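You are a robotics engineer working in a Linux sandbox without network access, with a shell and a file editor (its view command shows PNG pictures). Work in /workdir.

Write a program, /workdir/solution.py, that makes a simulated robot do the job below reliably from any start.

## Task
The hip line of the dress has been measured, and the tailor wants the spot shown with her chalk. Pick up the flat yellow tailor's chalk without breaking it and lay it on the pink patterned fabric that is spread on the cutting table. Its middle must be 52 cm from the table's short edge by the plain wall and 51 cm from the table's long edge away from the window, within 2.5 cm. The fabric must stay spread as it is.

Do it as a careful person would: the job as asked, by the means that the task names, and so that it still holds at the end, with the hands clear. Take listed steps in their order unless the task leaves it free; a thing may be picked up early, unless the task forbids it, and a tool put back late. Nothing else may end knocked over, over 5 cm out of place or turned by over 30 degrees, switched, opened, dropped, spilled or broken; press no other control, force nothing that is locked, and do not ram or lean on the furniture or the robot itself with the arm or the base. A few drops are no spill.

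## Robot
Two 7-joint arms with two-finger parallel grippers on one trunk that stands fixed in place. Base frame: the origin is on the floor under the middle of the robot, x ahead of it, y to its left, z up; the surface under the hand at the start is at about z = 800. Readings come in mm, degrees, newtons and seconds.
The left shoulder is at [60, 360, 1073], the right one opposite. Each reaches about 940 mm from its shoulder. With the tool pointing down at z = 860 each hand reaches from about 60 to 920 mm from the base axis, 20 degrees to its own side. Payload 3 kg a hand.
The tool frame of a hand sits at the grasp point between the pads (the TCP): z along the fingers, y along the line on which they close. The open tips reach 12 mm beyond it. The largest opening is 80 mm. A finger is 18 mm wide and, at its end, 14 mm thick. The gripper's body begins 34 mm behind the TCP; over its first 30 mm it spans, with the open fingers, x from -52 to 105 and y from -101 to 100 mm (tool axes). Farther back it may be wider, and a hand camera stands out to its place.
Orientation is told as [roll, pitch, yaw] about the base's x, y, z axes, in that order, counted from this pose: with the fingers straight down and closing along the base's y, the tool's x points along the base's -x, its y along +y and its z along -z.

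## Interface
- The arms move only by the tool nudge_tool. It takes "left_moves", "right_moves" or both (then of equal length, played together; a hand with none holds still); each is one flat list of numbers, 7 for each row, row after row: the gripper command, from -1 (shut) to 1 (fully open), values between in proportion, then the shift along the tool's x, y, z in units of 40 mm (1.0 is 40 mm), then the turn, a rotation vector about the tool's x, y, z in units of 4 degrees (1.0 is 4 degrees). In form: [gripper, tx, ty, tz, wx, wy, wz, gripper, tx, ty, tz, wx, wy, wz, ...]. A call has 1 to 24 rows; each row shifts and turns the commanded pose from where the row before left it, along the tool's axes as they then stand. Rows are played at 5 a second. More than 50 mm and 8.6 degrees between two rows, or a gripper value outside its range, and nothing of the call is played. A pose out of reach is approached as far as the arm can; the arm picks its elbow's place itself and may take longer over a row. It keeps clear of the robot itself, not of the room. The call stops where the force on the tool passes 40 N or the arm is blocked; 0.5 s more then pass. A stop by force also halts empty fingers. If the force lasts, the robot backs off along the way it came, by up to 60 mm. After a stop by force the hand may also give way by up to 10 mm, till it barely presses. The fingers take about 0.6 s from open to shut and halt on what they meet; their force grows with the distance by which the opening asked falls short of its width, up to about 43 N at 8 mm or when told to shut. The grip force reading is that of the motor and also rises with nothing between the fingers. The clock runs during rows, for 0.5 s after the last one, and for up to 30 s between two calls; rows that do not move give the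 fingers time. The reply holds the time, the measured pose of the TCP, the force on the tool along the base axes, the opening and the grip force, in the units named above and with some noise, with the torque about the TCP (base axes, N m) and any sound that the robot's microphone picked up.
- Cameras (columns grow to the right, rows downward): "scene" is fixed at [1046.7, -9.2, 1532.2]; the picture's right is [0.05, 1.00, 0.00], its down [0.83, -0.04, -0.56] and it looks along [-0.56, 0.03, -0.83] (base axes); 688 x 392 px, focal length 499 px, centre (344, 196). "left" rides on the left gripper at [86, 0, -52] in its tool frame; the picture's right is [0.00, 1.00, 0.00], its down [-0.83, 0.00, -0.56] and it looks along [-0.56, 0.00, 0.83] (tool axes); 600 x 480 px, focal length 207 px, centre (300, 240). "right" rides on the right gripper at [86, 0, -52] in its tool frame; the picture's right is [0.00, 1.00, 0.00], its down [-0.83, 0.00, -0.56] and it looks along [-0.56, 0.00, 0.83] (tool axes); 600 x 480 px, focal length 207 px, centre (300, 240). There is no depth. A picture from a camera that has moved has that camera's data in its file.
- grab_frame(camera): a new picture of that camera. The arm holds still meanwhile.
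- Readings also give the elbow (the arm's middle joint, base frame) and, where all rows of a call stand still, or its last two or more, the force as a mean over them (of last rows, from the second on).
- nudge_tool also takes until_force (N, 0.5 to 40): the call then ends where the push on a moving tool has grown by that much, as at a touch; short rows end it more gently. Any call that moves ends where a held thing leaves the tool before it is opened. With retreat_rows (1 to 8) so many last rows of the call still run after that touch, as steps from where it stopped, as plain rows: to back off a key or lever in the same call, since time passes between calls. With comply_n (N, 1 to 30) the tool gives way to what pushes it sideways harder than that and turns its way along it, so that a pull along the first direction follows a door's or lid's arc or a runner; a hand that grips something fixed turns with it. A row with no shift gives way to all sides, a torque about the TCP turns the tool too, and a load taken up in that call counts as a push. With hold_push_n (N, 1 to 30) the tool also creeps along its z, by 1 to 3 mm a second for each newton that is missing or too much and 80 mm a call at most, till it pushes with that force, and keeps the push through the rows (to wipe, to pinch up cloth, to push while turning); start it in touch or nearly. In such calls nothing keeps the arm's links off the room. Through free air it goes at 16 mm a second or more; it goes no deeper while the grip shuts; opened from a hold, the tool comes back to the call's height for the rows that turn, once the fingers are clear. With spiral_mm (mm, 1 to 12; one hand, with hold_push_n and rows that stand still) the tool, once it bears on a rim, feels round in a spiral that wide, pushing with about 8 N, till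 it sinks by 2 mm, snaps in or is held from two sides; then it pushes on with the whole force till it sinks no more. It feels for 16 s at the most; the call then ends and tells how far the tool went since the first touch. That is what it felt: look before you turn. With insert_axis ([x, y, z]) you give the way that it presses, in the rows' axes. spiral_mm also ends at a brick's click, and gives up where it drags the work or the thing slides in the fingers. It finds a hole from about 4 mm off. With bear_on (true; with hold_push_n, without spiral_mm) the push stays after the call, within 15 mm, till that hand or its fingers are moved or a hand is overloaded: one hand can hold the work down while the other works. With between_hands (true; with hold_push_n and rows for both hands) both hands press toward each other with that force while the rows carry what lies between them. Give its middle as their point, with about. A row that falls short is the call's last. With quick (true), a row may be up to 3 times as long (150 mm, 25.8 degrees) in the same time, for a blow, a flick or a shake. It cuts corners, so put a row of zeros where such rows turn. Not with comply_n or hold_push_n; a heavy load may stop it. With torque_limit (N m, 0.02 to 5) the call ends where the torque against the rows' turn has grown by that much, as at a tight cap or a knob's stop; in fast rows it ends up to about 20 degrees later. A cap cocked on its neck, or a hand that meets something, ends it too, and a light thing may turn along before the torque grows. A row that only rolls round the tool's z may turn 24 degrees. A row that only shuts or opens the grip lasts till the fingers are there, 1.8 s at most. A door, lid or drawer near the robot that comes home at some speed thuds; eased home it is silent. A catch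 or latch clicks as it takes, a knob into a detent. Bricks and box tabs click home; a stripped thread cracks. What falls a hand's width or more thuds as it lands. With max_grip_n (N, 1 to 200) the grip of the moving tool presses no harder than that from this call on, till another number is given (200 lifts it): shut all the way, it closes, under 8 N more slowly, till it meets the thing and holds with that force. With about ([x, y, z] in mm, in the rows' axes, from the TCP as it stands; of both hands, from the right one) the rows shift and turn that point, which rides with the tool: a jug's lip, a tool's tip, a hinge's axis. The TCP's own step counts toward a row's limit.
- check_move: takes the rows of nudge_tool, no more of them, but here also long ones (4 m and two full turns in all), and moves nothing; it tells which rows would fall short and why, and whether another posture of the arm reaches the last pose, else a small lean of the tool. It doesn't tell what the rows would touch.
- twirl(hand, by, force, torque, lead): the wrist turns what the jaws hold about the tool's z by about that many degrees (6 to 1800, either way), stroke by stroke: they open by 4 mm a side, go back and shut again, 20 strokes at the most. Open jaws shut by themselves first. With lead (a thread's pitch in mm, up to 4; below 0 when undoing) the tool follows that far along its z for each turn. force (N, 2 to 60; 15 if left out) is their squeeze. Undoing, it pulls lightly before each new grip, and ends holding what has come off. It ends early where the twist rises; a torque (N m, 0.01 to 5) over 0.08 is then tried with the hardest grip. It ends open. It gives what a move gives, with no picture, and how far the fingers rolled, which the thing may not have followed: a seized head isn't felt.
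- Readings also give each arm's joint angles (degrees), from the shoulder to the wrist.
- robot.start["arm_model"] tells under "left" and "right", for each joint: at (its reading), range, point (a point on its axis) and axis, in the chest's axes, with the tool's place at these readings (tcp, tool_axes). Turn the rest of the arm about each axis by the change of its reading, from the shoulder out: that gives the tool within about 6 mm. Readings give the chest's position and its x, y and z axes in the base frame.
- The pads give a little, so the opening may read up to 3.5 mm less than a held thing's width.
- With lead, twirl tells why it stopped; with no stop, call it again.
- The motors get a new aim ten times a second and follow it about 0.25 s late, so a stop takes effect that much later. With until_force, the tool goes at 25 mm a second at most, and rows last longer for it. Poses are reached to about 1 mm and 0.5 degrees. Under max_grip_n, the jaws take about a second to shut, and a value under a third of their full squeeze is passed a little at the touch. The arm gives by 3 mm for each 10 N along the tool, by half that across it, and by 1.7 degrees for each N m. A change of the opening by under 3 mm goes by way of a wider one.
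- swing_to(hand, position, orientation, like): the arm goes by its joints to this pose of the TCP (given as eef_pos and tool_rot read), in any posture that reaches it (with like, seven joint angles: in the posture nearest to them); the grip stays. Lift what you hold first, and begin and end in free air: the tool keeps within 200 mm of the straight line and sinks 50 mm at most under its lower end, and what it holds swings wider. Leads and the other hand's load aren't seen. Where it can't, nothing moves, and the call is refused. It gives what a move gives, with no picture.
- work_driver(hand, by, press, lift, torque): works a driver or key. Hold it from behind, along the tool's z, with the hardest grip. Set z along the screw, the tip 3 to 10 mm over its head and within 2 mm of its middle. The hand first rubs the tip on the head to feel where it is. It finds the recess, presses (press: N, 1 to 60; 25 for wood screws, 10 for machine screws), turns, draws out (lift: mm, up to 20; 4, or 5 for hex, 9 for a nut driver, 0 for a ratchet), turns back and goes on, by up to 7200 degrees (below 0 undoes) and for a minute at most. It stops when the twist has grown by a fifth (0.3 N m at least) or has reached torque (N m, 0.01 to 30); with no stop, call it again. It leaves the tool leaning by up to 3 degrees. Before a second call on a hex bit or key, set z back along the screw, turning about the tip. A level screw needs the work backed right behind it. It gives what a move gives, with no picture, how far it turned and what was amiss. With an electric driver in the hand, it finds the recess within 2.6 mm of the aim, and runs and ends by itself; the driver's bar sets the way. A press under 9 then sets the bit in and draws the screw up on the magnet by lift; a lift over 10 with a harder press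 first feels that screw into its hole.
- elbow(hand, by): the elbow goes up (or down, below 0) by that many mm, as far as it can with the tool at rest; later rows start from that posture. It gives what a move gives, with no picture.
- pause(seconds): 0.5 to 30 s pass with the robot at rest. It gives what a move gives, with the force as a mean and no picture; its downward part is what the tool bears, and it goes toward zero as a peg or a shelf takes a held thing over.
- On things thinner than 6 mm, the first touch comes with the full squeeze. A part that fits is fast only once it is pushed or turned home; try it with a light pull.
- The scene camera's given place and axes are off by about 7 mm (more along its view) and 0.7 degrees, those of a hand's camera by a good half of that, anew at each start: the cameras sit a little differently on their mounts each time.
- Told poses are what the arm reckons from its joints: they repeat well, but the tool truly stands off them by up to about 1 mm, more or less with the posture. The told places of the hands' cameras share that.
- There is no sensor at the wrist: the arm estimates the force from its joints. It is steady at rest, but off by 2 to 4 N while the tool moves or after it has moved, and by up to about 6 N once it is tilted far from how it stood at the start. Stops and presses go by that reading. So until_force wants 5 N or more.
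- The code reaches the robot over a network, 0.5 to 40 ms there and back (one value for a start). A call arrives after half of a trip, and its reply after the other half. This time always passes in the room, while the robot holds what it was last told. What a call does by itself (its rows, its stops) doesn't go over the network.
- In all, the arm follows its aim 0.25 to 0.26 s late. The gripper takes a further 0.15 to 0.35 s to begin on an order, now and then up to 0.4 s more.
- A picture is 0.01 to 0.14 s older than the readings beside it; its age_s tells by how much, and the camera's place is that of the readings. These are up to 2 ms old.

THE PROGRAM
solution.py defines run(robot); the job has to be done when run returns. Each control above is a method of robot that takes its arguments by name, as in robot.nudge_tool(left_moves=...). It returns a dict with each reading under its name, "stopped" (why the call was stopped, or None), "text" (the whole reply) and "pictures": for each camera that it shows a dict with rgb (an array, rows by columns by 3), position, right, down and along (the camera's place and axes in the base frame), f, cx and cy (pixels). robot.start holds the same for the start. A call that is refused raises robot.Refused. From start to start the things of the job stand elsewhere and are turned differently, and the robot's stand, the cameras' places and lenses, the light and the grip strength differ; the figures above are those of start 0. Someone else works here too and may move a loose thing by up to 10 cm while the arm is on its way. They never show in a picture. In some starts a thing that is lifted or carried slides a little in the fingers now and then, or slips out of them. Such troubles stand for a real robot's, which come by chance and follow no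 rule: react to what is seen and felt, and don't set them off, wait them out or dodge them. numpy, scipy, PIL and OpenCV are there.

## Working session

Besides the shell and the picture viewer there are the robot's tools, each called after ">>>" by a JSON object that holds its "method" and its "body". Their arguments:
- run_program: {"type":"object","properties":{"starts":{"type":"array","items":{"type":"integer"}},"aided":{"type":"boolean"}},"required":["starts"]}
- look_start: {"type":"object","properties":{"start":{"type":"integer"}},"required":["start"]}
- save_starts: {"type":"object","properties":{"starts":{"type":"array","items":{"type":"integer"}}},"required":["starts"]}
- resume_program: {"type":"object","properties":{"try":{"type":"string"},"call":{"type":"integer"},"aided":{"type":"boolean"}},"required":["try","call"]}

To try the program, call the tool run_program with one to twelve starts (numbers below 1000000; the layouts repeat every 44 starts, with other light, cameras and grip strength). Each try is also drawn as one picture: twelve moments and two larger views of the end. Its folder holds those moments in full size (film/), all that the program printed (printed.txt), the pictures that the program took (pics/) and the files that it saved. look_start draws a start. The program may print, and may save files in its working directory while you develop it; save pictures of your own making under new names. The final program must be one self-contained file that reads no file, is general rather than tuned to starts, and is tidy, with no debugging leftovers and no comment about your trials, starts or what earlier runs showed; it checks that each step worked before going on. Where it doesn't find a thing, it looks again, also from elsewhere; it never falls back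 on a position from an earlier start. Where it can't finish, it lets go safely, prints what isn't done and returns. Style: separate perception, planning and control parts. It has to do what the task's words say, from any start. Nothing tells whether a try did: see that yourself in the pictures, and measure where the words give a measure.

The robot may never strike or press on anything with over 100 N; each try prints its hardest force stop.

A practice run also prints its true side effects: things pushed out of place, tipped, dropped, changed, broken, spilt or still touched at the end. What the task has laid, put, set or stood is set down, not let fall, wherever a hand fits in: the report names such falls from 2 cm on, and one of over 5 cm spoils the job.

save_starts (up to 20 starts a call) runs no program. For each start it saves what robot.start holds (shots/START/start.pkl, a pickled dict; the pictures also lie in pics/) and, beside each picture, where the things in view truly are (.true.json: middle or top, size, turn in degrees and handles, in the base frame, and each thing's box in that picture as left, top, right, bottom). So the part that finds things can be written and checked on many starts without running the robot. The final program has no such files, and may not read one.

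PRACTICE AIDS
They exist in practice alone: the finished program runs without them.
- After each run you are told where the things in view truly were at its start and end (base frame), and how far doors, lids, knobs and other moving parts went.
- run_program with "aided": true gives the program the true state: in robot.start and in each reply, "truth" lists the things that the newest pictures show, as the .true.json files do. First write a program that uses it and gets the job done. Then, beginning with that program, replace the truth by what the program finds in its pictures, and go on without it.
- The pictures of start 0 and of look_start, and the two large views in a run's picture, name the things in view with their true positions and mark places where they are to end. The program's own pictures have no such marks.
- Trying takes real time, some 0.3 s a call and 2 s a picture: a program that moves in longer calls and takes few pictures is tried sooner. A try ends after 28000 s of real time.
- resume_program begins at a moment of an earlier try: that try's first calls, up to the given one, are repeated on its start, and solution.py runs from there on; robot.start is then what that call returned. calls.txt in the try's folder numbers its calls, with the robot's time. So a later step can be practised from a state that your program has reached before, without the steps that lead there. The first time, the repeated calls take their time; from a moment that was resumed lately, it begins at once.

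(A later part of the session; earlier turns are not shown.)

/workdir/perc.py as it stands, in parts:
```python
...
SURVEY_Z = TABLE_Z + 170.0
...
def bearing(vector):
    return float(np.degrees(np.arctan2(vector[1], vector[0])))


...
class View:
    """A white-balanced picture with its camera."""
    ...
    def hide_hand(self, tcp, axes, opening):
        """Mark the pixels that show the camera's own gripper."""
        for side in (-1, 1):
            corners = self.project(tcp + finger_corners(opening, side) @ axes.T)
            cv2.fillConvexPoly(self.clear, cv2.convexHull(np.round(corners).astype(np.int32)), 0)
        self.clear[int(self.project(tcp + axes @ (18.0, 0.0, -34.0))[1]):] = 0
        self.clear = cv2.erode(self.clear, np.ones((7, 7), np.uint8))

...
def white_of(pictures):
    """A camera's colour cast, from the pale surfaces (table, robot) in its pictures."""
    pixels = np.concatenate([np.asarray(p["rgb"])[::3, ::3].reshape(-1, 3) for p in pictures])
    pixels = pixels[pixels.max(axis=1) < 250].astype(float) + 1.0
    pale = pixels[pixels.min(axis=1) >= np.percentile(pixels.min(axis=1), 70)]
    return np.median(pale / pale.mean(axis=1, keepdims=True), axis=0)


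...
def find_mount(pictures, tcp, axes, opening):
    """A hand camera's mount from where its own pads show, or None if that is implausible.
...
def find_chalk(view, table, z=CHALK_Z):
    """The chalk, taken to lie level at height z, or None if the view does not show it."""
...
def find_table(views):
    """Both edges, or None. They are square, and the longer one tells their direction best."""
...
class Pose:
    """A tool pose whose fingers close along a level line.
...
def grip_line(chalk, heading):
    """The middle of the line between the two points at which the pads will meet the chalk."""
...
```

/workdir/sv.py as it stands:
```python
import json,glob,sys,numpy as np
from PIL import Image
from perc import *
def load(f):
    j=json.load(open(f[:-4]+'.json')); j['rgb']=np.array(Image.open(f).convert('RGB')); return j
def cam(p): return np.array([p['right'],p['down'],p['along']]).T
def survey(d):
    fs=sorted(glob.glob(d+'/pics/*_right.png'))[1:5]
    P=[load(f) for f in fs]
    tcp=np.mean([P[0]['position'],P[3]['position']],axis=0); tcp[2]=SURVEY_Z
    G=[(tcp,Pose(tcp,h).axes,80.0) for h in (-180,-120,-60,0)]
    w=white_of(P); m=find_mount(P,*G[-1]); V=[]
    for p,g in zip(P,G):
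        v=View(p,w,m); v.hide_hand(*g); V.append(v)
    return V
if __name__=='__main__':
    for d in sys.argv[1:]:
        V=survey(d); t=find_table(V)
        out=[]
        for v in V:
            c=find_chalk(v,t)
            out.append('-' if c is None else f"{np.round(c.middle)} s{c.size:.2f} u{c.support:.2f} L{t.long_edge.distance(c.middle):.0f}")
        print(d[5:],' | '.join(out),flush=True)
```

>>> {"method": "run_program", "body": {"starts": [878347,853889,13671,868114,495982,103976,455666,521156,450108,701937,464076]}}

```text
start 878347: the program ran to its end; ended at 55 s after 41 calls; force stops 0; side effects: none; picture: runs/026_start878347/film.png
truly, at the start (base frame, mm): yellow tailor chalk middle [890.0, -311.0, 805.0], turned 91.0 degrees; cutting table top [885.0, 218.0, 800.0], turned -90.0 degrees; green tape measure middle [606.0, -260.0, 802.0], its own corners [[567.0, -197.0, 800.0], [621.0, -169.0, 800.0], [603.0, -173.0, 800.0], [549.0, -204.0, 800.0]], 97% lying open; pattern weight middle [730.0, -330.0, 821.0], turned -90.0 degrees; pattern weight middle [750.0, -415.0, 820.0], turned -90.0 degrees
truly, at the end (base frame, mm): yellow tailor chalk middle [789.0, 52.0, 805.0], turned 106.0 degrees; cutting table top [885.0, 218.0, 800.0], turned -90.0 degrees; pink wax print fabric middle [959.0, 90.0, 801.0], its own corners [[1236.0, -467.0, 800.0], [1237.0, 646.0, 800.0], [1235.0, 646.0, 801.0], [1234.0, -467.0, 801.0]], 50% lying open; green tape measure middle [606.0, -260.0, 802.0], its own corners [[567.0, -197.0, 800.0], [621.0, -169.0, 800.0], [603.0, -173.0, 800.0], [549.0, -204.0, 800.0]], 97% lying open; pattern weight middle [730.0, -330.0, 821.0], turned -90.0 degrees; pattern weight middle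 [750.0, -415.0, 820.0], turned -90.0 degrees; pattern weight middle [860.0, -400.0, 820.0], turned -90.0 degrees
The spot is at x = 789, y = 49 mm.
The chalk lies on the fabric, 1 mm from the measured spot.

start 853889: the program ran to its end; ended at 53 s after 40 calls; force stops 0; side effects: none; picture: runs/026_start853889/film.png
truly, at the start (base frame, mm): yellow tailor chalk middle [835.0, -211.0, 805.0], turned 90.0 degrees; cutting table top [885.0, 218.0, 800.0], turned -90.0 degrees; green tape measure middle [606.0, -260.0, 802.0], its own corners [[567.0, -197.0, 800.0], [621.0, -169.0, 800.0], [603.0, -173.0, 800.0], [549.0, -204.0, 800.0]], 97% lying open; pattern weight middle [730.0, -330.0, 821.0], turned -90.0 degrees; pattern weight middle [750.0, -415.0, 820.0], turned -90.0 degrees; pattern weight middle [860.0, -400.0, 820.0], turned -90.0 degrees
truly, at the end (base frame, mm): yellow tailor chalk middle [785.0, 52.0, 805.0], turned 122.0 degrees; cutting table top [885.0, 218.0, 800.0], turned -90.0 degrees; pink wax print fabric middle [959.0, 90.0, 801.0], its own corners [[1237.0, -466.0, 800.0], [1237.0, 647.0, 800.0], [1235.0, 647.0, 801.0], [1235.0, -466.0, 801.0]], 50% lying open; green tape measure middle [606.0, -260.0, 802.0], its own corners [[567.0, -197.0, 800.0], [621.0, -169.0, 800.0], [603.0, -173.0, 800.0], [549.0, -204.0, 800.0]], 97% lying open; pattern weight middle [730.0, -330.0, 821.0], turned -90.0 degrees; pattern weight middle [750.0, -415.0, 820.0], turned -90.0 degrees
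The spot is at x = 786, y = 51 mm.
The chalk lies on the fabric, 1 mm from the measured spot.

start 13671: the program ran to its end; ended at 55 s after 40 calls; force stops 0; side effects: none; picture: runs/026_start13671/film.png
truly, at the start (base frame, mm): yellow tailor chalk middle [700.0, -251.0, 805.0], turned -104.0 degrees; cutting table top [885.0, 218.0, 800.0], turned -90.0 degrees; green tape measure middle [606.0, -260.0, 802.0], its own corners [[567.0, -197.0, 800.0], [621.0, -168.0, 800.0], [603.0, -173.0, 800.0], [549.0, -203.0, 800.0]], 97% lying open; pattern weight middle [730.0, -330.0, 821.0], turned -90.0 degrees; pattern weight middle [750.0, -415.0, 820.0], turned -90.0 degrees; pink wax print fabric middle [959.0, 91.0, 801.0], its own corners [[1237.0, -466.0, 800.0], [1237.0, 647.0, 800.0], [1235.0, 647.0, 801.0], [1235.0, -466.0, 801.0]], 50% lying open; pattern weight middle [860.0, -400.0, 820.0], turned -90.0 degrees
truly, at the end (base frame, mm): yellow tailor chalk middle [792.0, 46.0, 805.0], turned -61.0 degrees; cutting table top [885.0, 218.0, 800.0], turned -90.0 degrees; pink wax print fabric middle [959.0, 91.0, 801.0], its own corners [[1237.0, -466.0, 800.0], [1237.0, 647.0, 800.0], [1235.0, 647.0, 801.0], [1235.0, -466.0, 801.0]], 50% lying open; green tape measure middle [606.0, -260.0, 802.0], its own corners [[567.0, -197.0, 800.0], [621.0, -168.0, 800.0], [603.0, -173.0, 800.0], [549.0, -203.0, 800.0]], 97% lying open; pattern weight middle [730.0, -330.0, 821.0], turned -90.0 degrees; pattern weight middle [750.0, -415.0, 820.0], turned -90.0 degrees; pattern weight middle [860.0, -400.0, 820.0], turned -90.0 degrees
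The spot is at x = 790, y = 48 mm.
The chalk lies on the fabric, 1 mm from the measured spot.

start 868114: the program ran to its end; ended at 56 s after 40 calls; force stops 0; side effects: none; picture: runs/026_start868114/film.png
truly, at the start (base frame, mm): yellow tailor chalk middle [809.0, -303.0, 805.0], turned 175.0 degrees; cutting table top [885.0, 168.0, 800.0], turned -90.0 degrees; green tape measure middle [606.0, -310.0, 802.0], its own corners [[567.0, -247.0, 800.0], [621.0, -219.0, 800.0], [603.0, -223.0, 800.0], [549.0, -254.0, 800.0]], 97% lying open; pattern weight middle [730.0, -380.0, 821.0], turned -90.0 degrees; pattern weight middle [750.0, -465.0, 820.0], turned -90.0 degrees; pattern weight middle [860.0, -450.0, 820.0], turned -90.0 degrees
truly, at the end (base frame, mm): yellow tailor chalk middle [783.0, -2.0, 805.0], turned -179.0 degrees; cutting table top [885.0, 168.0, 800.0], turned -90.0 degrees; pink wax print fabric middle [959.0, 40.0, 801.0], its own corners [[1237.0, -516.0, 800.0], [1237.0, 597.0, 800.0], [1235.0, 597.0, 801.0], [1235.0, -516.0, 801.0]], 50% lying open; green tape measure middle [606.0, -310.0, 802.0], its own corners [[567.0, -247.0, 800.0], [621.0, -219.0, 800.0], [603.0, -223.0, 800.0], [549.0, -254.0, 800.0]], 97% lying open; pattern weight middle [730.0, -380.0, 821.0], turned -90.0 degrees; curved ruler middle [827.0, 726.0, 801.0], turned -97.0 degrees; pattern weight middle [750.0, -465.0, 820.0], turned -90.0 degrees
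The spot is at x = 785, y = -1 mm.
The chalk lies on the fabric, 2 mm from the measured spot.

start 495982: the program ran to its end; ended at 51 s after 40 calls; force stops 0; side effects: none; picture: runs/026_start495982/film.png
truly, at the start (base frame, mm): yellow tailor chalk middle [782.0, -22.0, 805.0], turned 43.0 degrees; cutting table top [885.0, 218.0, 800.0], turned -90.0 degrees; green tape measure middle [606.0, -260.0, 802.0], its own corners [[567.0, -197.0, 800.0], [621.0, -169.0, 800.0], [603.0, -173.0, 800.0], [549.0, -204.0, 800.0]], 97% lying open; pattern weight middle [730.0, -330.0, 821.0], turned -90.0 degrees; pattern weight middle [750.0, -415.0, 820.0], turned -90.0 degrees; pattern weight middle [860.0, -400.0, 820.0], turned -90.0 degrees; pink wax print fabric middle [959.0, 90.0, 801.0], its own corners [[1237.0, -466.0, 800.0], [1237.0, 647.0, 800.0], [1235.0, 647.0, 801.0], [1235.0, -466.0, 801.0]], 50% lying open
truly, at the end (base frame, mm): yellow tailor chalk middle [790.0, 51.0, 805.0], turned 59.0 degrees; cutting table top [885.0, 218.0, 800.0], turned -90.0 degrees; pink wax print fabric middle [959.0, 90.0, 801.0], its own corners [[1237.0, -466.0, 800.0], [1237.0, 647.0, 800.0], [1235.0, 647.0, 801.0], [1235.0, -466.0, 801.0]], 50% lying open; green tape measure middle [606.0, -260.0, 802.0], its own corners [[567.0, -197.0, 800.0], [621.0, -169.0, 800.0], [603.0, -173.0, 800.0], [549.0, -204.0, 800.0]], 97% lying open; pattern weight middle [730.0, -330.0, 821.0], turned -90.0 degrees; pattern weight middle [750.0, -415.0, 820.0], turned -90.0 degrees; pattern weight middle [860.0, -400.0, 820.0], turned -90.0 degrees
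The spot is at x = 788, y = 48 mm.
The chalk lies on the fabric, 1 mm from the measured spot.

start 103976: the program ran to its end; ended at 51 s after 40 calls; force stops 0; side effects: none; picture: runs/026_start103976/film.png
truly, at the start (base frame, mm): yellow tailor chalk middle [804.0, -42.0, 805.0], turned -29.0 degrees; cutting table top [835.0, 218.0, 800.0], turned -90.0 degrees; pattern weight middle [680.0, -330.0, 821.0], turned -90.0 degrees; green tape measure middle [556.0, -260.0, 802.0], its own corners [[517.0, -197.0, 800.0], [571.0, -169.0, 800.0], [553.0, -173.0, 800.0], [499.0, -204.0, 800.0]], 97% lying open; pattern weight middle [700.0, -415.0, 820.0], turned -90.0 degrees; pattern weight middle [810.0, -400.0, 820.0], turned -90.0 degrees; pink wax print fabric middle [909.0, 90.0, 801.0], its own corners [[1187.0, -466.0, 800.0], [1187.0, 647.0, 800.0], [1185.0, 647.0, 801.0], [1185.0, -466.0, 801.0]], 50% lying open
truly, at the end (base frame, mm): yellow tailor chalk middle [743.0, 50.0, 805.0], turned 2.0 degrees; cutting table top [835.0, 218.0, 800.0], turned -90.0 degrees; pink wax print fabric middle [909.0, 90.0, 801.0], its own corners [[1187.0, -466.0, 800.0], [1187.0, 647.0, 800.0], [1185.0, 647.0, 801.0], [1185.0, -466.0, 801.0]], 50% lying open; green tape measure middle [556.0, -260.0, 802.0], its own corners [[517.0, -197.0, 800.0], [571.0, -169.0, 800.0], [553.0, -173.0, 800.0], [499.0, -204.0, 800.0]], 97% lying open; pattern weight middle [680.0, -330.0, 821.0], turned -90.0 degrees; curved ruler middle [777.0, 776.0, 801.0], turned -97.0 degrees; pattern weight middle [700.0, -415.0, 820.0], turned -90.0 degrees; pattern weight middle [810.0, -400.0, 820.0], turned -90.0 degrees
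The spot is at x = 740, y = 50 mm.
The chalk lies on the fabric, 1 mm from the measured spot.

start 455666: the program ran to its end; ended at 128 s after 100 calls; force stops 0; side effects: none; picture: runs/026_start455666/film.png
truly, at the start (base frame, mm): yellow tailor chalk middle [894.0, -138.0, 805.0], turned -6.0 degrees; cutting table top [835.0, 168.0, 800.0], turned -90.0 degrees; green tape measure middle [556.0, -310.0, 802.0], its own corners [[517.0, -247.0, 800.0], [571.0, -218.0, 800.0], [553.0, -223.0, 800.0], [499.0, -253.0, 800.0]], 97% lying open; pattern weight middle [680.0, -380.0, 821.0], turned -90.0 degrees; pattern weight middle [700.0, -465.0, 820.0], turned -90.0 degrees; pattern weight middle [810.0, -450.0, 820.0], turned -90.0 degrees
truly, at the end (base frame, mm): yellow tailor chalk middle [743.0, 2.0, 805.0], turned 58.0 degrees; cutting table top [835.0, 168.0, 800.0], turned -90.0 degrees; pink wax print fabric middle [909.0, 40.0, 801.0], its own corners [[1187.0, -516.0, 800.0], [1187.0, 597.0, 800.0], [1185.0, 597.0, 801.0], [1185.0, -516.0, 801.0]], 50% lying open; green tape measure middle [556.0, -310.0, 802.0], its own corners [[517.0, -247.0, 800.0], [571.0, -218.0, 800.0], [553.0, -223.0, 800.0], [499.0, -253.0, 800.0]], 97% lying open; pattern weight middle [680.0, -380.0, 821.0], turned -90.0 degrees; curved ruler middle [777.0, 726.0, 801.0], turned -97.0 degrees; pattern weight middle [810.0, -450.0, 820.0], turned -90.0 degrees
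The spot is at x = 739, y = -2 mm.
Looking again: the chalk slipped out of the fingers
Looking again: the fingers are off the chalk's middle
Looking again: the chalk slipped out of the fingers
The chalk lies on the fabric, 2 mm from the measured spot.

start 521156: the program ran to its end; ended at 49 s after 40 calls; force stops 0; side effects: none; picture: runs/026_start521156/film.png
truly, at the start (base frame, mm): yellow tailor chalk middle [744.0, -90.0, 806.0], turned 67.0 degrees; cutting table top [885.0, 168.0, 800.0], turned -90.0 degrees; green tape measure middle [606.0, -310.0, 802.0], its own corners [[567.0, -247.0, 800.0], [621.0, -219.0, 800.0], [603.0, -223.0, 800.0], [549.0, -254.0, 800.0]], 97% lying open; pattern weight middle [730.0, -380.0, 821.0], turned -90.0 degrees; pattern weight middle [750.0, -465.0, 820.0], turned -90.0 degrees; pattern weight middle [860.0, -450.0, 820.0], turned -90.0 degrees
truly, at the end (base frame, mm): yellow tailor chalk middle [789.0, -1.0, 805.0], turned 116.0 degrees; cutting table top [885.0, 168.0, 800.0], turned -90.0 degrees; pink wax print fabric middle [959.0, 40.0, 801.0], its own corners [[1237.0, -516.0, 800.0], [1237.0, 597.0, 800.0], [1235.0, 597.0, 801.0], [1235.0, -516.0, 801.0]], 50% lying open; green tape measure middle [606.0, -310.0, 802.0], its own corners [[567.0, -247.0, 800.0], [621.0, -219.0, 800.0], [603.0, -223.0, 800.0], [549.0, -254.0, 800.0]], 97% lying open; pattern weight middle [730.0, -380.0, 821.0], turned -90.0 degrees; clothes brush middle [390.0, 755.0, 816.0], turned -78.0 degrees; curved ruler middle [827.0, 726.0, 801.0], turned -97.0 degrees
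The spot is at x = 791, y = -2 mm.
The chalk lies on the fabric, 1 mm from the measured spot.

start 450108: the program ran to its end; ended at 50 s after 40 calls; force stops 0; side effects: none; picture: runs/026_start450108/film.png
truly, at the start (base frame, mm): yellow tailor chalk middle [685.0, -89.0, 805.0], turned -117.0 degrees; cutting table top [835.0, 218.0, 800.0], turned -90.0 degrees; green tape measure middle [556.0, -260.0, 802.0], its own corners [[517.0, -197.0, 800.0], [571.0, -169.0, 800.0], [553.0, -173.0, 800.0], [499.0, -204.0, 800.0]], 97% lying open; pattern weight middle [680.0, -330.0, 821.0], turned -90.0 degrees; pattern weight middle [700.0, -415.0, 820.0], turned -90.0 degrees; pattern weight middle [810.0, -400.0, 820.0], turned -90.0 degrees
truly, at the end (base frame, mm): yellow tailor chalk middle [742.0, 46.0, 805.0], turned -119.0 degrees; cutting table top [835.0, 218.0, 800.0], turned -90.0 degrees; pink wax print fabric middle [909.0, 90.0, 801.0], its own corners [[1187.0, -466.0, 800.0], [1186.0, 647.0, 800.0], [1184.0, 647.0, 801.0], [1185.0, -466.0, 801.0]], 50% lying open; green tape measure middle [556.0, -260.0, 802.0], its own corners [[517.0, -197.0, 800.0], [571.0, -169.0, 800.0], [553.0, -173.0, 800.0], [499.0, -204.0, 800.0]], 97% lying open; pattern weight middle [680.0, -330.0, 821.0], turned -90.0 degrees; curved ruler middle [777.0, 776.0, 801.0], turned -97.0 degrees; pattern weight middle [700.0, -415.0, 820.0], turned -90.0 degrees; pattern weight middle [810.0, -400.0, 820.0], turned -90.0 degrees
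The spot is at x = 740, y = 48 mm.
The chalk lies on the fabric, 4 mm from the measured spot.

start 701937: the program ran to its end; ended at 53 s after 40 calls; force stops 0; side effects: none; picture: runs/026_start701937/film.png
truly, at the start (base frame, mm): yellow tailor chalk middle [792.0, -164.0, 805.0], turned -169.0 degrees; cutting table top [785.0, 218.0, 800.0], turned -90.0 degrees; green tape measure middle [506.0, -260.0, 802.0], its own corners [[467.0, -197.0, 800.0], [521.0, -169.0, 800.0], [503.0, -173.0, 800.0], [449.0, -204.0, 800.0]], 97% lying open; pattern weight middle [630.0, -330.0, 821.0], turned -90.0 degrees; pattern weight middle [650.0, -415.0, 820.0], turned -90.0 degrees; pattern weight middle [760.0, -400.0, 820.0], turned -90.0 degrees
truly, at the end (base frame, mm): yellow tailor chalk middle [693.0, 46.0, 805.0], turned -117.0 degrees; cutting table top [785.0, 218.0, 800.0], turned -90.0 degrees; pink wax print fabric middle [859.0, 89.0, 801.0], its own corners [[1136.0, -466.0, 800.0], [1136.0, 645.0, 800.0], [1134.0, 645.0, 801.0], [1134.0, -466.0, 801.0]], 50% lying open; green tape measure middle [506.0, -260.0, 802.0], its own corners [[467.0, -197.0, 800.0], [521.0, -169.0, 800.0], [503.0, -173.0, 800.0], [449.0, -204.0, 800.0]], 97% lying open; pattern weight middle [630.0, -330.0, 821.0], turned -90.0 degrees; curved ruler middle [727.0, 776.0, 801.0], turned -97.0 degrees; pattern weight middle [650.0, -415.0, 820.0], turned -90.0 degrees; pattern weight middle [760.0, -400.0, 820.0], turned -90.0 degrees
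The spot is at x = 692, y = 46 mm.
The chalk lies on the fabric, 3 mm from the measured spot.

start 464076: the program ran to its end; ended at 83 s after 64 calls; force stops 0; side effects: none; picture: runs/026_start464076/film.png
truly, at the start (base frame, mm): yellow tailor chalk middle [886.0, -323.0, 805.0], turned 82.0 degrees; cutting table top [885.0, 218.0, 800.0], turned -90.0 degrees; green tape measure middle [606.0, -260.0, 802.0], its own corners [[567.0, -197.0, 800.0], [621.0, -168.0, 800.0], [603.0, -173.0, 800.0], [549.0, -203.0, 800.0]], 97% lying open; pattern weight middle [730.0, -330.0, 821.0], turned -90.0 degrees; pattern weight middle [750.0, -415.0, 820.0], turned -90.0 degrees; pink wax print fabric middle [959.0, 90.0, 801.0], its own corners [[1237.0, -466.0, 800.0], [1237.0, 647.0, 800.0], [1235.0, 647.0, 801.0], [1235.0, -466.0, 801.0]], 50% lying open; pattern weight middle [860.0, -400.0, 820.0], turned -90.0 degrees
truly, at the end (base frame, mm): yellow tailor chalk middle [790.0, 48.0, 805.0], turned 179.0 degrees; cutting table top [885.0, 218.0, 800.0], turned -90.0 degrees; pink wax print fabric middle [959.0, 90.0, 801.0], its own corners [[1237.0, -466.0, 800.0], [1237.0, 647.0, 800.0], [1235.0, 647.0, 801.0], [1235.0, -466.0, 801.0]], 50% lying open; green tape measure middle [606.0, -260.0, 802.0], its own corners [[567.0, -197.0, 800.0], [621.0, -168.0, 800.0], [603.0, -173.0, 800.0], [549.0, -203.0, 800.0]], 97% lying open; pattern weight middle [730.0, -330.0, 821.0], turned -90.0 degrees; pattern weight middle [750.0, -415.0, 820.0], turned -90.0 degrees; clothes brush middle [390.0, 805.0, 816.0], turned -78.0 degrees; pattern weight middle [860.0, -400.0, 820.0], turned -90.0 degrees
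truly, parts that move: light switch turns from -6 (shut) to 6 (open) degrees: 6 at the start, 6 to 6 on the way, 6 at the end
The spot is at x = 792, y = 46 mm.
Looking again: the chalk slipped out of the fingers
The chalk lies on the fabric, 2 mm from the measured spot.
```

```bash
cd /workdir && md5sum solution.py && ls runs | tail -3 && cat runs/026_start455666/printed.txt && ls runs/026_start455666/pics/*.png | xargs -n1 basename | tr '\n' ' '
```

```text
46bd2c3d0bcb95f66885b67ad54ffacc  solution.py
026_start853889
026_start868114
026_start878347
The spot is at x = 739, y = -2 mm.
Looking again: the chalk slipped out of the fingers
Looking again: the fingers are off the chalk's middle
Looking again: the chalk slipped out of the fingers
The chalk lies on the fabric, 2 mm from the measured spot.
000_left.png 000_right.png 000_scene.png 003_right.png 006_right.png 008_right.png 011_right.png 012_scene.png 015_right.png 020_right.png 024_right.png 031_right.png 035_right.png 043_right.png 047_right.png 050_right.png 058_right.png 063_right.png 066_right.png 070_right.png 077_right.png 081_right.png 089_right.png 093_right.png 097_right.png 104_right.png 108_right.png 111_right.png 120_right.png 
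```

View /workdir/runs/026_start455666/film.png

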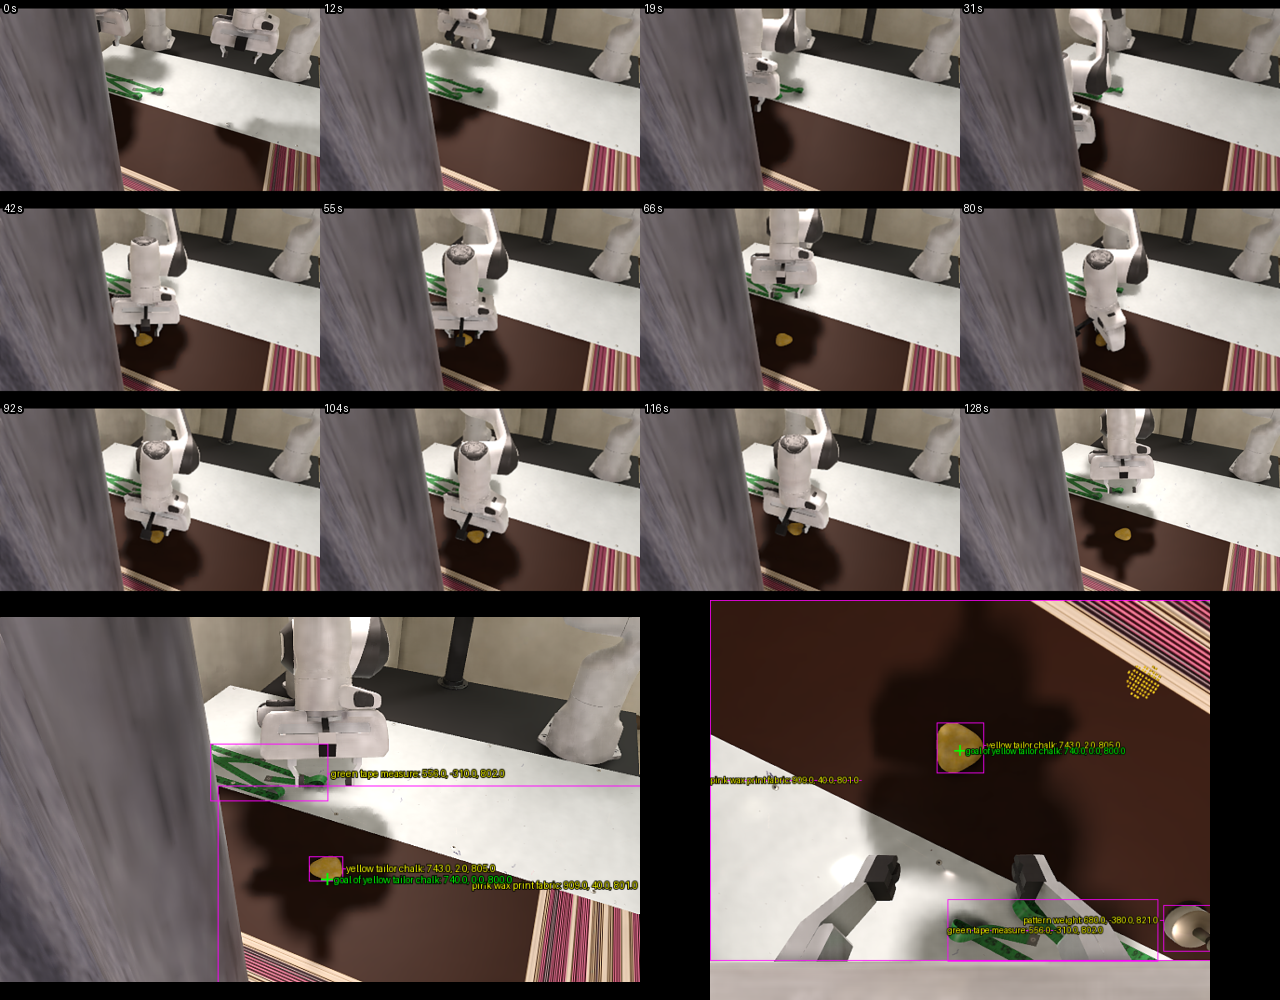

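```bash
cd /workdir && cat > one.py <<'EOF'
import sys
from sv import *
d=sys.argv[1]; V=survey(d); t=find_table(V)
fs=sorted(glob.glob(d+'/pics/*_right.png')); P=[load(f) for f in fs[1:5]]
tcp=np.mean([P[0]['position'],P[3]['position']],axis=0); tcp[2]=SURVEY_Z
A=Pose(tcp,0).axes; rel=cam(P[3]).T@A; off=A.T@(np.array(P[3]['position'])-tcp)
w=white_of(P); m=find_mount(P,tcp,A,80.0); ims=[]
for n in sys.argv[2:]:
    p=load(f'{d}/pics/{n}_right.png'); A=cam(p)@rel; T=np.array(p['position'])-A@off
    v=View(p,w,m); v.hide_hand(T,A,66); c=find_chalk(v,t); h=bearing(A[:,0])
    pose=Pose(T,h,float(np.degrees(np.arcsin(A[2,0]))))
    print(n,T.round(1),round(h),round(pose.lean),c and (c.middle.round(1),round(c.corner),round(float(c.size),2),round(c.support,2),(grip_line(c,h)-pose.pinch).round(1)))
    ims.append(p['rgb'][::2,::2])
Image.fromarray(np.hstack(ims)).save('/tmp/p.png')
EOF
python3 one.py runs/026_start455666 043 047 050 058 063
```

```text
043 [706.8 -72.3 925.7] 24 25 (array([789.4, -48.7]), -7, 1.02, 1.0, array([83.9, 27. ]))
047 [789.2 -49.1 880.7] 23 0 (array([788.3, -49.3]), -7, 1.03, 1.0, array([-1.5,  2.3]))
050 [787.7 -46.5 830.3] 23 0 (array([787.1, -49.4]), -8, 1.05, 1.0, array([-0.2,  0. ]))
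058 [787.6 -45.4 814.8] 23 0 (array([786.1, -49.4]), 113, 1.06, 1.0, array([-2.8, -1.7]))
063 [715.5 -79.4 926.3] 23 25 (array([788.8, -48.4]), -7, 1.03, 1.0, array([72.5, 33.4]))
```

View /tmp/p.png

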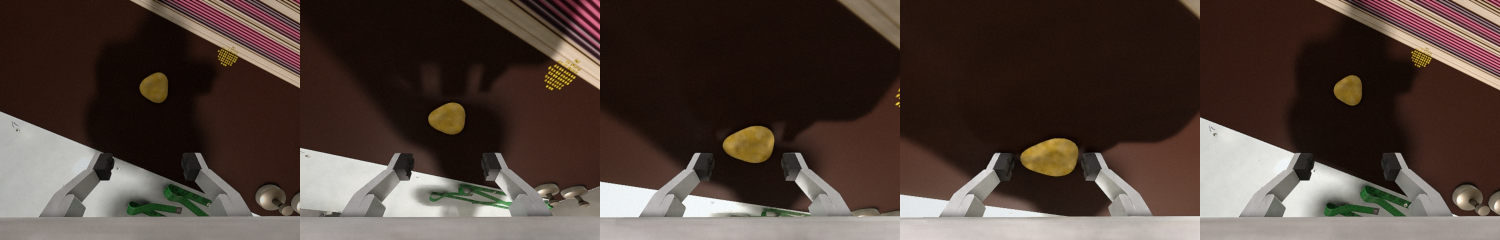

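>>> {"method": "run_program", "body": {"starts": [275189,702598,690136,262724,90982,378154,41792,524453,591680,34885,800434]}}

```text
start 275189: the program ran to its end; ended at 53 s after 40 calls; force stops 0; side effects: none; picture: runs/027_start275189/film.png
truly, at the start (base frame, mm): yellow tailor chalk middle [853.0, -86.0, 806.0], turned 126.0 degrees; cutting table top [885.0, 218.0, 800.0], turned -90.0 degrees; green tape measure middle [606.0, -260.0, 802.0], its own corners [[567.0, -197.0, 800.0], [621.0, -169.0, 800.0], [603.0, -173.0, 800.0], [549.0, -204.0, 800.0]], 97% lying open; pattern weight middle [730.0, -330.0, 821.0], turned -90.0 degrees; pattern weight middle [750.0, -415.0, 820.0], turned -90.0 degrees
truly, at the end (base frame, mm): yellow tailor chalk middle [789.0, 48.0, 805.0], turned 179.0 degrees; cutting table top [885.0, 218.0, 800.0], turned -90.0 degrees; pink wax print fabric middle [959.0, 90.0, 801.0], its own corners [[1237.0, -466.0, 800.0], [1237.0, 647.0, 800.0], [1235.0, 647.0, 801.0], [1235.0, -466.0, 801.0]], 50% lying open; green tape measure middle [606.0, -260.0, 802.0], its own corners [[567.0, -197.0, 800.0], [621.0, -169.0, 800.0], [603.0, -173.0, 800.0], [549.0, -204.0, 800.0]], 97% lying open; pattern weight middle [730.0, -330.0, 821.0], turned -90.0 degrees; clothes brush middle [390.0, 805.0, 816.0], turned -78.0 degrees; pattern weight middle [750.0, -415.0, 820.0], turned -90.0 degrees; pattern weight middle [860.0, -400.0, 820.0], turned -90.0 degrees
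The spot is at x = 791, y = 48 mm.
The chalk lies on the fabric, 1 mm from the measured spot.

start 702598: the program ran to its end; ended at 50 s after 40 calls; force stops 0; side effects: none; picture: runs/027_start702598/film.png
truly, at the start (base frame, mm): yellow tailor chalk middle [786.0, -118.0, 805.0], turned -111.0 degrees; cutting table top [885.0, 218.0, 800.0], turned -90.0 degrees; green tape measure middle [606.0, -260.0, 802.0], its own corners [[567.0, -197.0, 800.0], [621.0, -169.0, 800.0], [603.0, -173.0, 800.0], [549.0, -204.0, 800.0]], 97% lying open; pattern weight middle [730.0, -330.0, 821.0], turned -90.0 degrees; pattern weight middle [750.0, -415.0, 820.0], turned -90.0 degrees; pattern weight middle [860.0, -400.0, 820.0], turned -90.0 degrees
truly, at the end (base frame, mm): yellow tailor chalk middle [788.0, 46.0, 805.0], turned -62.0 degrees; cutting table top [885.0, 218.0, 800.0], turned -90.0 degrees; pink wax print fabric middle [959.0, 90.0, 801.0], its own corners [[1237.0, -466.0, 800.0], [1237.0, 647.0, 800.0], [1235.0, 647.0, 801.0], [1235.0, -466.0, 801.0]], 50% lying open; green tape measure middle [606.0, -260.0, 802.0], its own corners [[567.0, -197.0, 800.0], [621.0, -169.0, 800.0], [603.0, -173.0, 800.0], [549.0, -204.0, 800.0]], 97% lying open; pattern weight middle [730.0, -330.0, 821.0], turned -90.0 degrees; pattern weight middle [750.0, -415.0, 820.0], turned -90.0 degrees; pattern weight middle [860.0, -400.0, 820.0], turned -90.0 degrees
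The spot is at x = 786, y = 48 mm.
The chalk lies on the fabric, 1 mm from the measured spot.

start 690136: the program ran to its end; ended at 52 s after 40 calls; force stops 0; side effects: none; picture: runs/027_start690136/film.png
truly, at the start (base frame, mm): yellow tailor chalk middle [853.0, -149.0, 805.0], turned -19.0 degrees; cutting table top [935.0, 218.0, 800.0], turned -90.0 degrees; green tape measure middle [656.0, -260.0, 802.0], its own corners [[617.0, -197.0, 800.0], [671.0, -168.0, 800.0], [653.0, -173.0, 800.0], [599.0, -203.0, 800.0]], 97% lying open; pattern weight middle [780.0, -330.0, 821.0], turned -90.0 degrees; pattern weight middle [800.0, -415.0, 820.0], turned -90.0 degrees
truly, at the end (base frame, mm): yellow tailor chalk middle [838.0, 48.0, 805.0], turned -3.0 degrees; cutting table top [935.0, 218.0, 800.0], turned -90.0 degrees; pink wax print fabric middle [1009.0, 90.0, 801.0], its own corners [[1287.0, -466.0, 800.0], [1287.0, 647.0, 800.0], [1284.0, 647.0, 801.0], [1285.0, -466.0, 801.0]], 50% lying open; green tape measure middle [656.0, -260.0, 802.0], its own corners [[617.0, -197.0, 800.0], [671.0, -168.0, 800.0], [653.0, -173.0, 800.0], [599.0, -203.0, 800.0]], 97% lying open; pattern weight middle [780.0, -330.0, 821.0], turned -90.0 degrees; pattern weight middle [800.0, -415.0, 820.0], turned -90.0 degrees; pattern weight middle [910.0, -400.0, 820.0], turned -90.0 degrees
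The spot is at x = 838, y = 51 mm.
The chalk lies on the fabric, 5 mm from the measured spot.

start 262724: the program ran to its end; ended at 50 s after 40 calls; force stops 0; side effects: none; picture: runs/027_start262724/film.png
truly, at the start (base frame, mm): yellow tailor chalk middle [794.0, -45.0, 806.0], turned 137.0 degrees; cutting table top [785.0, 218.0, 800.0], turned -90.0 degrees; green tape measure middle [506.0, -260.0, 802.0], its own corners [[467.0, -197.0, 800.0], [521.0, -169.0, 800.0], [503.0, -173.0, 800.0], [449.0, -204.0, 800.0]], 97% lying open; pattern weight middle [630.0, -330.0, 821.0], turned -90.0 degrees; pattern weight middle [650.0, -415.0, 820.0], turned -90.0 degrees; pattern weight middle [760.0, -400.0, 820.0], turned -90.0 degrees; pink wax print fabric middle [859.0, 90.0, 801.0], its own corners [[1137.0, -466.0, 800.0], [1137.0, 647.0, 800.0], [1135.0, 647.0, 801.0], [1135.0, -466.0, 801.0]], 50% lying open
truly, at the end (base frame, mm): yellow tailor chalk middle [691.0, 47.0, 805.0], turned -180.0 degrees; cutting table top [785.0, 218.0, 800.0], turned -90.0 degrees; pink wax print fabric middle [859.0, 90.0, 801.0], its own corners [[1137.0, -466.0, 800.0], [1137.0, 647.0, 800.0], [1135.0, 647.0, 801.0], [1135.0, -466.0, 801.0]], 50% lying open; green tape measure middle [506.0, -260.0, 802.0], its own corners [[467.0, -197.0, 800.0], [521.0, -169.0, 800.0], [503.0, -173.0, 800.0], [449.0, -204.0, 800.0]], 97% lying open; pattern weight middle [630.0, -330.0, 821.0], turned -90.0 degrees; curved ruler middle [727.0, 776.0, 801.0], turned -97.0 degrees; pattern weight middle [650.0, -415.0, 820.0], turned -90.0 degrees; pattern weight middle [760.0, -400.0, 820.0], turned -90.0 degrees
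The spot is at x = 693, y = 47 mm.
The chalk lies on the fabric, 1 mm from the measured spot.

start 90982: the program ran to its end; ended at 81 s after 62 calls; force stops 0; side effects: none; picture: runs/027_start90982/film.png
truly, at the start (base frame, mm): yellow tailor chalk middle [703.0, -178.0, 805.0], turned -166.0 degrees; cutting table top [885.0, 218.0, 800.0], turned -90.0 degrees; green tape measure middle [606.0, -260.0, 802.0], its own corners [[567.0, -197.0, 800.0], [621.0, -169.0, 800.0], [603.0, -173.0, 800.0], [549.0, -204.0, 800.0]], 97% lying open; pattern weight middle [730.0, -330.0, 821.0], turned -90.0 degrees; pattern weight middle [750.0, -415.0, 820.0], turned -90.0 degrees; pattern weight middle [860.0, -400.0, 820.0], turned -90.0 degrees; pink wax print fabric middle [959.0, 90.0, 801.0], its own corners [[1237.0, -466.0, 800.0], [1237.0, 647.0, 800.0], [1235.0, 647.0, 801.0], [1235.0, -466.0, 801.0]], 50% lying open
truly, at the end (base frame, mm): yellow tailor chalk middle [787.0, 47.0, 805.0], turned -120.0 degrees; cutting table top [885.0, 218.0, 800.0], turned -90.0 degrees; pink wax print fabric middle [959.0, 90.0, 801.0], its own corners [[1237.0, -466.0, 800.0], [1237.0, 647.0, 800.0], [1235.0, 647.0, 801.0], [1235.0, -466.0, 801.0]], 50% lying open; green tape measure middle [606.0, -260.0, 802.0], its own corners [[567.0, -197.0, 800.0], [621.0, -169.0, 800.0], [603.0, -173.0, 800.0], [549.0, -204.0, 800.0]], 97% lying open; pattern weight middle [730.0, -330.0, 821.0], turned -90.0 degrees; pattern weight middle [750.0, -415.0, 820.0], turned -90.0 degrees; pattern weight middle [860.0, -400.0, 820.0], turned -90.0 degrees
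The spot is at x = 789, y = 50 mm.
Looking again: the chalk slipped out of the fingers
The chalk lies on the fabric, 1 mm from the measured spot.

start 378154: the program ran to its end; ended at 53 s after 40 calls; force stops 0; side effects: none; picture: runs/027_start378154/film.png
truly, at the start (base frame, mm): yellow tailor chalk middle [760.0, -294.0, 805.0], turned -91.0 degrees; cutting table top [885.0, 168.0, 800.0], turned -90.0 degrees; green tape measure middle [606.0, -310.0, 802.0], its own corners [[567.0, -247.0, 800.0], [621.0, -218.0, 800.0], [603.0, -223.0, 800.0], [549.0, -253.0, 800.0]], 97% lying open; pattern weight middle [730.0, -380.0, 821.0], turned -90.0 degrees; pattern weight middle [750.0, -465.0, 820.0], turned -90.0 degrees; pink wax print fabric middle [959.0, 41.0, 801.0], its own corners [[1237.0, -516.0, 800.0], [1237.0, 597.0, 800.0], [1235.0, 597.0, 801.0], [1235.0, -516.0, 801.0]], 50% lying open; pattern weight middle [860.0, -450.0, 820.0], turned -90.0 degrees
truly, at the end (base frame, mm): yellow tailor chalk middle [794.0, -1.0, 805.0], turned -4.0 degrees; cutting table top [885.0, 168.0, 800.0], turned -90.0 degrees; pink wax print fabric middle [959.0, 41.0, 801.0], its own corners [[1237.0, -516.0, 800.0], [1237.0, 597.0, 800.0], [1235.0, 597.0, 801.0], [1235.0, -516.0, 801.0]], 50% lying open; green tape measure middle [606.0, -310.0, 802.0], its own corners [[567.0, -247.0, 800.0], [621.0, -218.0, 800.0], [603.0, -223.0, 800.0], [549.0, -253.0, 800.0]], 97% lying open; pattern weight middle [730.0, -380.0, 821.0], turned -90.0 degrees; curved ruler middle [827.0, 726.0, 801.0], turned -97.0 degrees; pattern weight middle [750.0, -465.0, 820.0], turned -90.0 degrees
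The spot is at x = 790, y = -1 mm.
The chalk lies on the fabric, 1 mm from the measured spot.

start 41792: the program ran to its end; ended at 51 s after 40 calls; force stops 0; side effects: none; picture: runs/027_start41792/film.png
truly, at the start (base frame, mm): yellow tailor chalk middle [759.0, -87.0, 805.0], turned -179.0 degrees; cutting table top [835.0, 218.0, 800.0], turned -90.0 degrees; green tape measure middle [556.0, -260.0, 802.0], its own corners [[517.0, -197.0, 800.0], [571.0, -169.0, 800.0], [553.0, -173.0, 800.0], [499.0, -204.0, 800.0]], 97% lying open; pattern weight middle [680.0, -330.0, 821.0], turned -90.0 degrees; pattern weight middle [700.0, -415.0, 820.0], turned -90.0 degrees; pattern weight middle [810.0, -400.0, 820.0], turned -90.0 degrees
truly, at the end (base frame, mm): yellow tailor chalk middle [736.0, 50.0, 805.0], turned -179.0 degrees; cutting table top [835.0, 218.0, 800.0], turned -90.0 degrees; pink wax print fabric middle [909.0, 90.0, 801.0], its own corners [[1187.0, -466.0, 800.0], [1187.0, 647.0, 800.0], [1184.0, 647.0, 801.0], [1185.0, -466.0, 801.0]], 50% lying open; green tape measure middle [556.0, -260.0, 802.0], its own corners [[517.0, -197.0, 800.0], [571.0, -169.0, 800.0], [553.0, -173.0, 800.0], [499.0, -204.0, 800.0]], 97% lying open; pattern weight middle [680.0, -330.0, 821.0], turned -90.0 degrees; curved ruler middle [777.0, 776.0, 801.0], turned -97.0 degrees; pattern weight middle [700.0, -415.0, 820.0], turned -90.0 degrees; pattern weight middle [810.0, -400.0, 820.0], turned -90.0 degrees
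The spot is at x = 738, y = 49 mm.
The chalk lies on the fabric, 1 mm from the measured spot.

start 524453: the program ran to its end; ended at 54 s after 40 calls; force stops 0; side effects: none; picture: runs/027_start524453/film.png
truly, at the start (base frame, mm): yellow tailor chalk middle [665.0, -182.0, 805.0], turned 54.0 degrees; cutting table top [785.0, 218.0, 800.0], turned -90.0 degrees; pattern weight middle [630.0, -330.0, 821.0], turned -90.0 degrees; pattern weight middle [650.0, -415.0, 820.0], turned -90.0 degrees; green tape measure middle [506.0, -260.0, 802.0], its own corners [[467.0, -197.0, 800.0], [521.0, -169.0, 800.0], [503.0, -173.0, 800.0], [449.0, -204.0, 800.0]], 97% lying open; pattern weight middle [760.0, -400.0, 820.0], turned -90.0 degrees; pink wax print fabric middle [859.0, 90.0, 801.0], its own corners [[1137.0, -466.0, 800.0], [1137.0, 647.0, 800.0], [1135.0, 647.0, 801.0], [1135.0, -466.0, 801.0]], 50% lying open
truly, at the end (base frame, mm): yellow tailor chalk middle [686.0, 53.0, 805.0], turned 63.0 degrees; cutting table top [785.0, 218.0, 800.0], turned -90.0 degrees; pink wax print fabric middle [859.0, 90.0, 801.0], its own corners [[1137.0, -466.0, 800.0], [1137.0, 647.0, 800.0], [1135.0, 647.0, 801.0], [1135.0, -466.0, 801.0]], 50% lying open; green tape measure middle [506.0, -260.0, 802.0], its own corners [[467.0, -197.0, 800.0], [521.0, -169.0, 800.0], [503.0, -173.0, 800.0], [449.0, -204.0, 800.0]], 97% lying open; pattern weight middle [630.0, -330.0, 821.0], turned -90.0 degrees; curved ruler middle [727.0, 776.0, 801.0], turned -97.0 degrees; pattern weight middle [650.0, -415.0, 820.0], turned -90.0 degrees; pattern weight middle [760.0, -400.0, 820.0], turned -90.0 degrees
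The spot is at x = 684, y = 50 mm.
The chalk lies on the fabric, 0 mm from the measured spot.

start 591680: the program ran to its end; ended at 50 s after 40 calls; force stops 0; side effects: none; picture: runs/027_start591680/film.png
truly, at the start (base frame, mm): yellow tailor chalk middle [739.0, -137.0, 805.0], turned 69.0 degrees; cutting table top [835.0, 168.0, 800.0], turned -90.0 degrees; green tape measure middle [556.0, -310.0, 802.0], its own corners [[517.0, -247.0, 800.0], [571.0, -219.0, 800.0], [553.0, -223.0, 800.0], [499.0, -254.0, 800.0]], 97% lying open; pattern weight middle [680.0, -380.0, 821.0], turned -90.0 degrees; pattern weight middle [700.0, -465.0, 820.0], turned -90.0 degrees; pink wax print fabric middle [909.0, 40.0, 801.0], its own corners [[1187.0, -516.0, 800.0], [1187.0, 597.0, 800.0], [1185.0, 597.0, 801.0], [1185.0, -516.0, 801.0]], 50% lying open
truly, at the end (base frame, mm): yellow tailor chalk middle [736.0, -3.0, 805.0], turned 119.0 degrees; cutting table top [835.0, 168.0, 800.0], turned -90.0 degrees; pink wax print fabric middle [909.0, 40.0, 801.0], its own corners [[1187.0, -516.0, 800.0], [1187.0, 597.0, 800.0], [1185.0, 597.0, 801.0], [1185.0, -516.0, 801.0]], 50% lying open; green tape measure middle [556.0, -310.0, 802.0], its own corners [[517.0, -247.0, 800.0], [571.0, -219.0, 800.0], [553.0, -223.0, 800.0], [499.0, -254.0, 800.0]], 97% lying open; pattern weight middle [680.0, -380.0, 821.0], turned -90.0 degrees; curved ruler middle [777.0, 726.0, 801.0], turned -97.0 degrees; pattern weight middle [700.0, -465.0, 820.0], turned -90.0 degrees; pattern weight middle [810.0, -450.0, 820.0], turned -90.0 degrees
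The spot is at x = 736, y = -4 mm.
The chalk lies on the fabric, 3 mm from the measured spot.

start 34885: the program ran to its end; ended at 50 s after 40 calls; force stops 0; side effects: none; picture: runs/027_start34885/film.png
truly, at the start (base frame, mm): yellow tailor chalk middle [737.0, -112.0, 805.0], turned 79.0 degrees; cutting table top [885.0, 218.0, 800.0], turned -90.0 degrees; green tape measure middle [606.0, -260.0, 802.0], its own corners [[567.0, -197.0, 800.0], [621.0, -169.0, 800.0], [603.0, -173.0, 800.0], [549.0, -204.0, 800.0]], 97% lying open; pattern weight middle [730.0, -330.0, 821.0], turned -90.0 degrees; pattern weight middle [750.0, -415.0, 820.0], turned -90.0 degrees; pattern weight middle [860.0, -400.0, 820.0], turned -90.0 degrees; pink wax print fabric middle [959.0, 90.0, 801.0], its own corners [[1237.0, -466.0, 800.0], [1237.0, 647.0, 800.0], [1235.0, 647.0, 801.0], [1235.0, -466.0, 801.0]], 50% lying open
truly, at the end (base frame, mm): yellow tailor chalk middle [788.0, 51.0, 805.0], turned 118.0 degrees; cutting table top [885.0, 218.0, 800.0], turned -90.0 degrees; pink wax print fabric middle [959.0, 90.0, 801.0], its own corners [[1237.0, -466.0, 800.0], [1237.0, 647.0, 800.0], [1235.0, 647.0, 801.0], [1235.0, -466.0, 801.0]], 50% lying open; green tape measure middle [606.0, -260.0, 802.0], its own corners [[567.0, -197.0, 800.0], [621.0, -169.0, 800.0], [603.0, -173.0, 800.0], [549.0, -204.0, 800.0]], 97% lying open; pattern weight middle [730.0, -330.0, 821.0], turned -90.0 degrees; pattern weight middle [750.0, -415.0, 820.0], turned -90.0 degrees
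The spot is at x = 789, y = 49 mm.
The chalk lies on the fabric, 1 mm from the measured spot.

start 800434: the program ran to its end; ended at 136 s after 102 calls; force stops 0; side effects: none; picture: runs/027_start800434/film.png
truly, at the start (base frame, mm): yellow tailor chalk middle [768.0, -159.0, 805.0], turned -171.0 degrees; cutting table top [935.0, 218.0, 800.0], turned -90.0 degrees; green tape measure middle [656.0, -260.0, 802.0], its own corners [[617.0, -197.0, 800.0], [671.0, -168.0, 800.0], [653.0, -173.0, 800.0], [599.0, -203.0, 800.0]], 97% lying open; pattern weight middle [780.0, -330.0, 821.0], turned -90.0 degrees; pattern weight middle [800.0, -415.0, 820.0], turned -90.0 degrees; pattern weight middle [910.0, -400.0, 820.0], turned -90.0 degrees
truly, at the end (base frame, mm): yellow tailor chalk middle [845.0, 42.0, 805.0], turned -114.0 degrees; cutting table top [935.0, 218.0, 800.0], turned -90.0 degrees; green tape measure middle [656.0, -260.0, 802.0], its own corners [[617.0, -197.0, 800.0], [671.0, -168.0, 800.0], [653.0, -173.0, 800.0], [599.0, -203.0, 800.0]], 97% lying open; pink wax print fabric middle [1009.0, 90.0, 801.0], its own corners [[1287.0, -466.0, 800.0], [1286.0, 647.0, 800.0], [1284.0, 647.0, 801.0], [1285.0, -466.0, 801.0]], 50% lying open; pattern weight middle [780.0, -330.0, 821.0], turned -90.0 degrees; pattern weight middle [800.0, -415.0, 820.0], turned -90.0 degrees; pattern weight middle [910.0, -400.0, 820.0], turned -90.0 degrees
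The spot is at x = 845, y = 44 mm.
Looking again: the chalk slipped out of the fingers
The chalk lies on the fabric, 1 mm from the measured spot.
```

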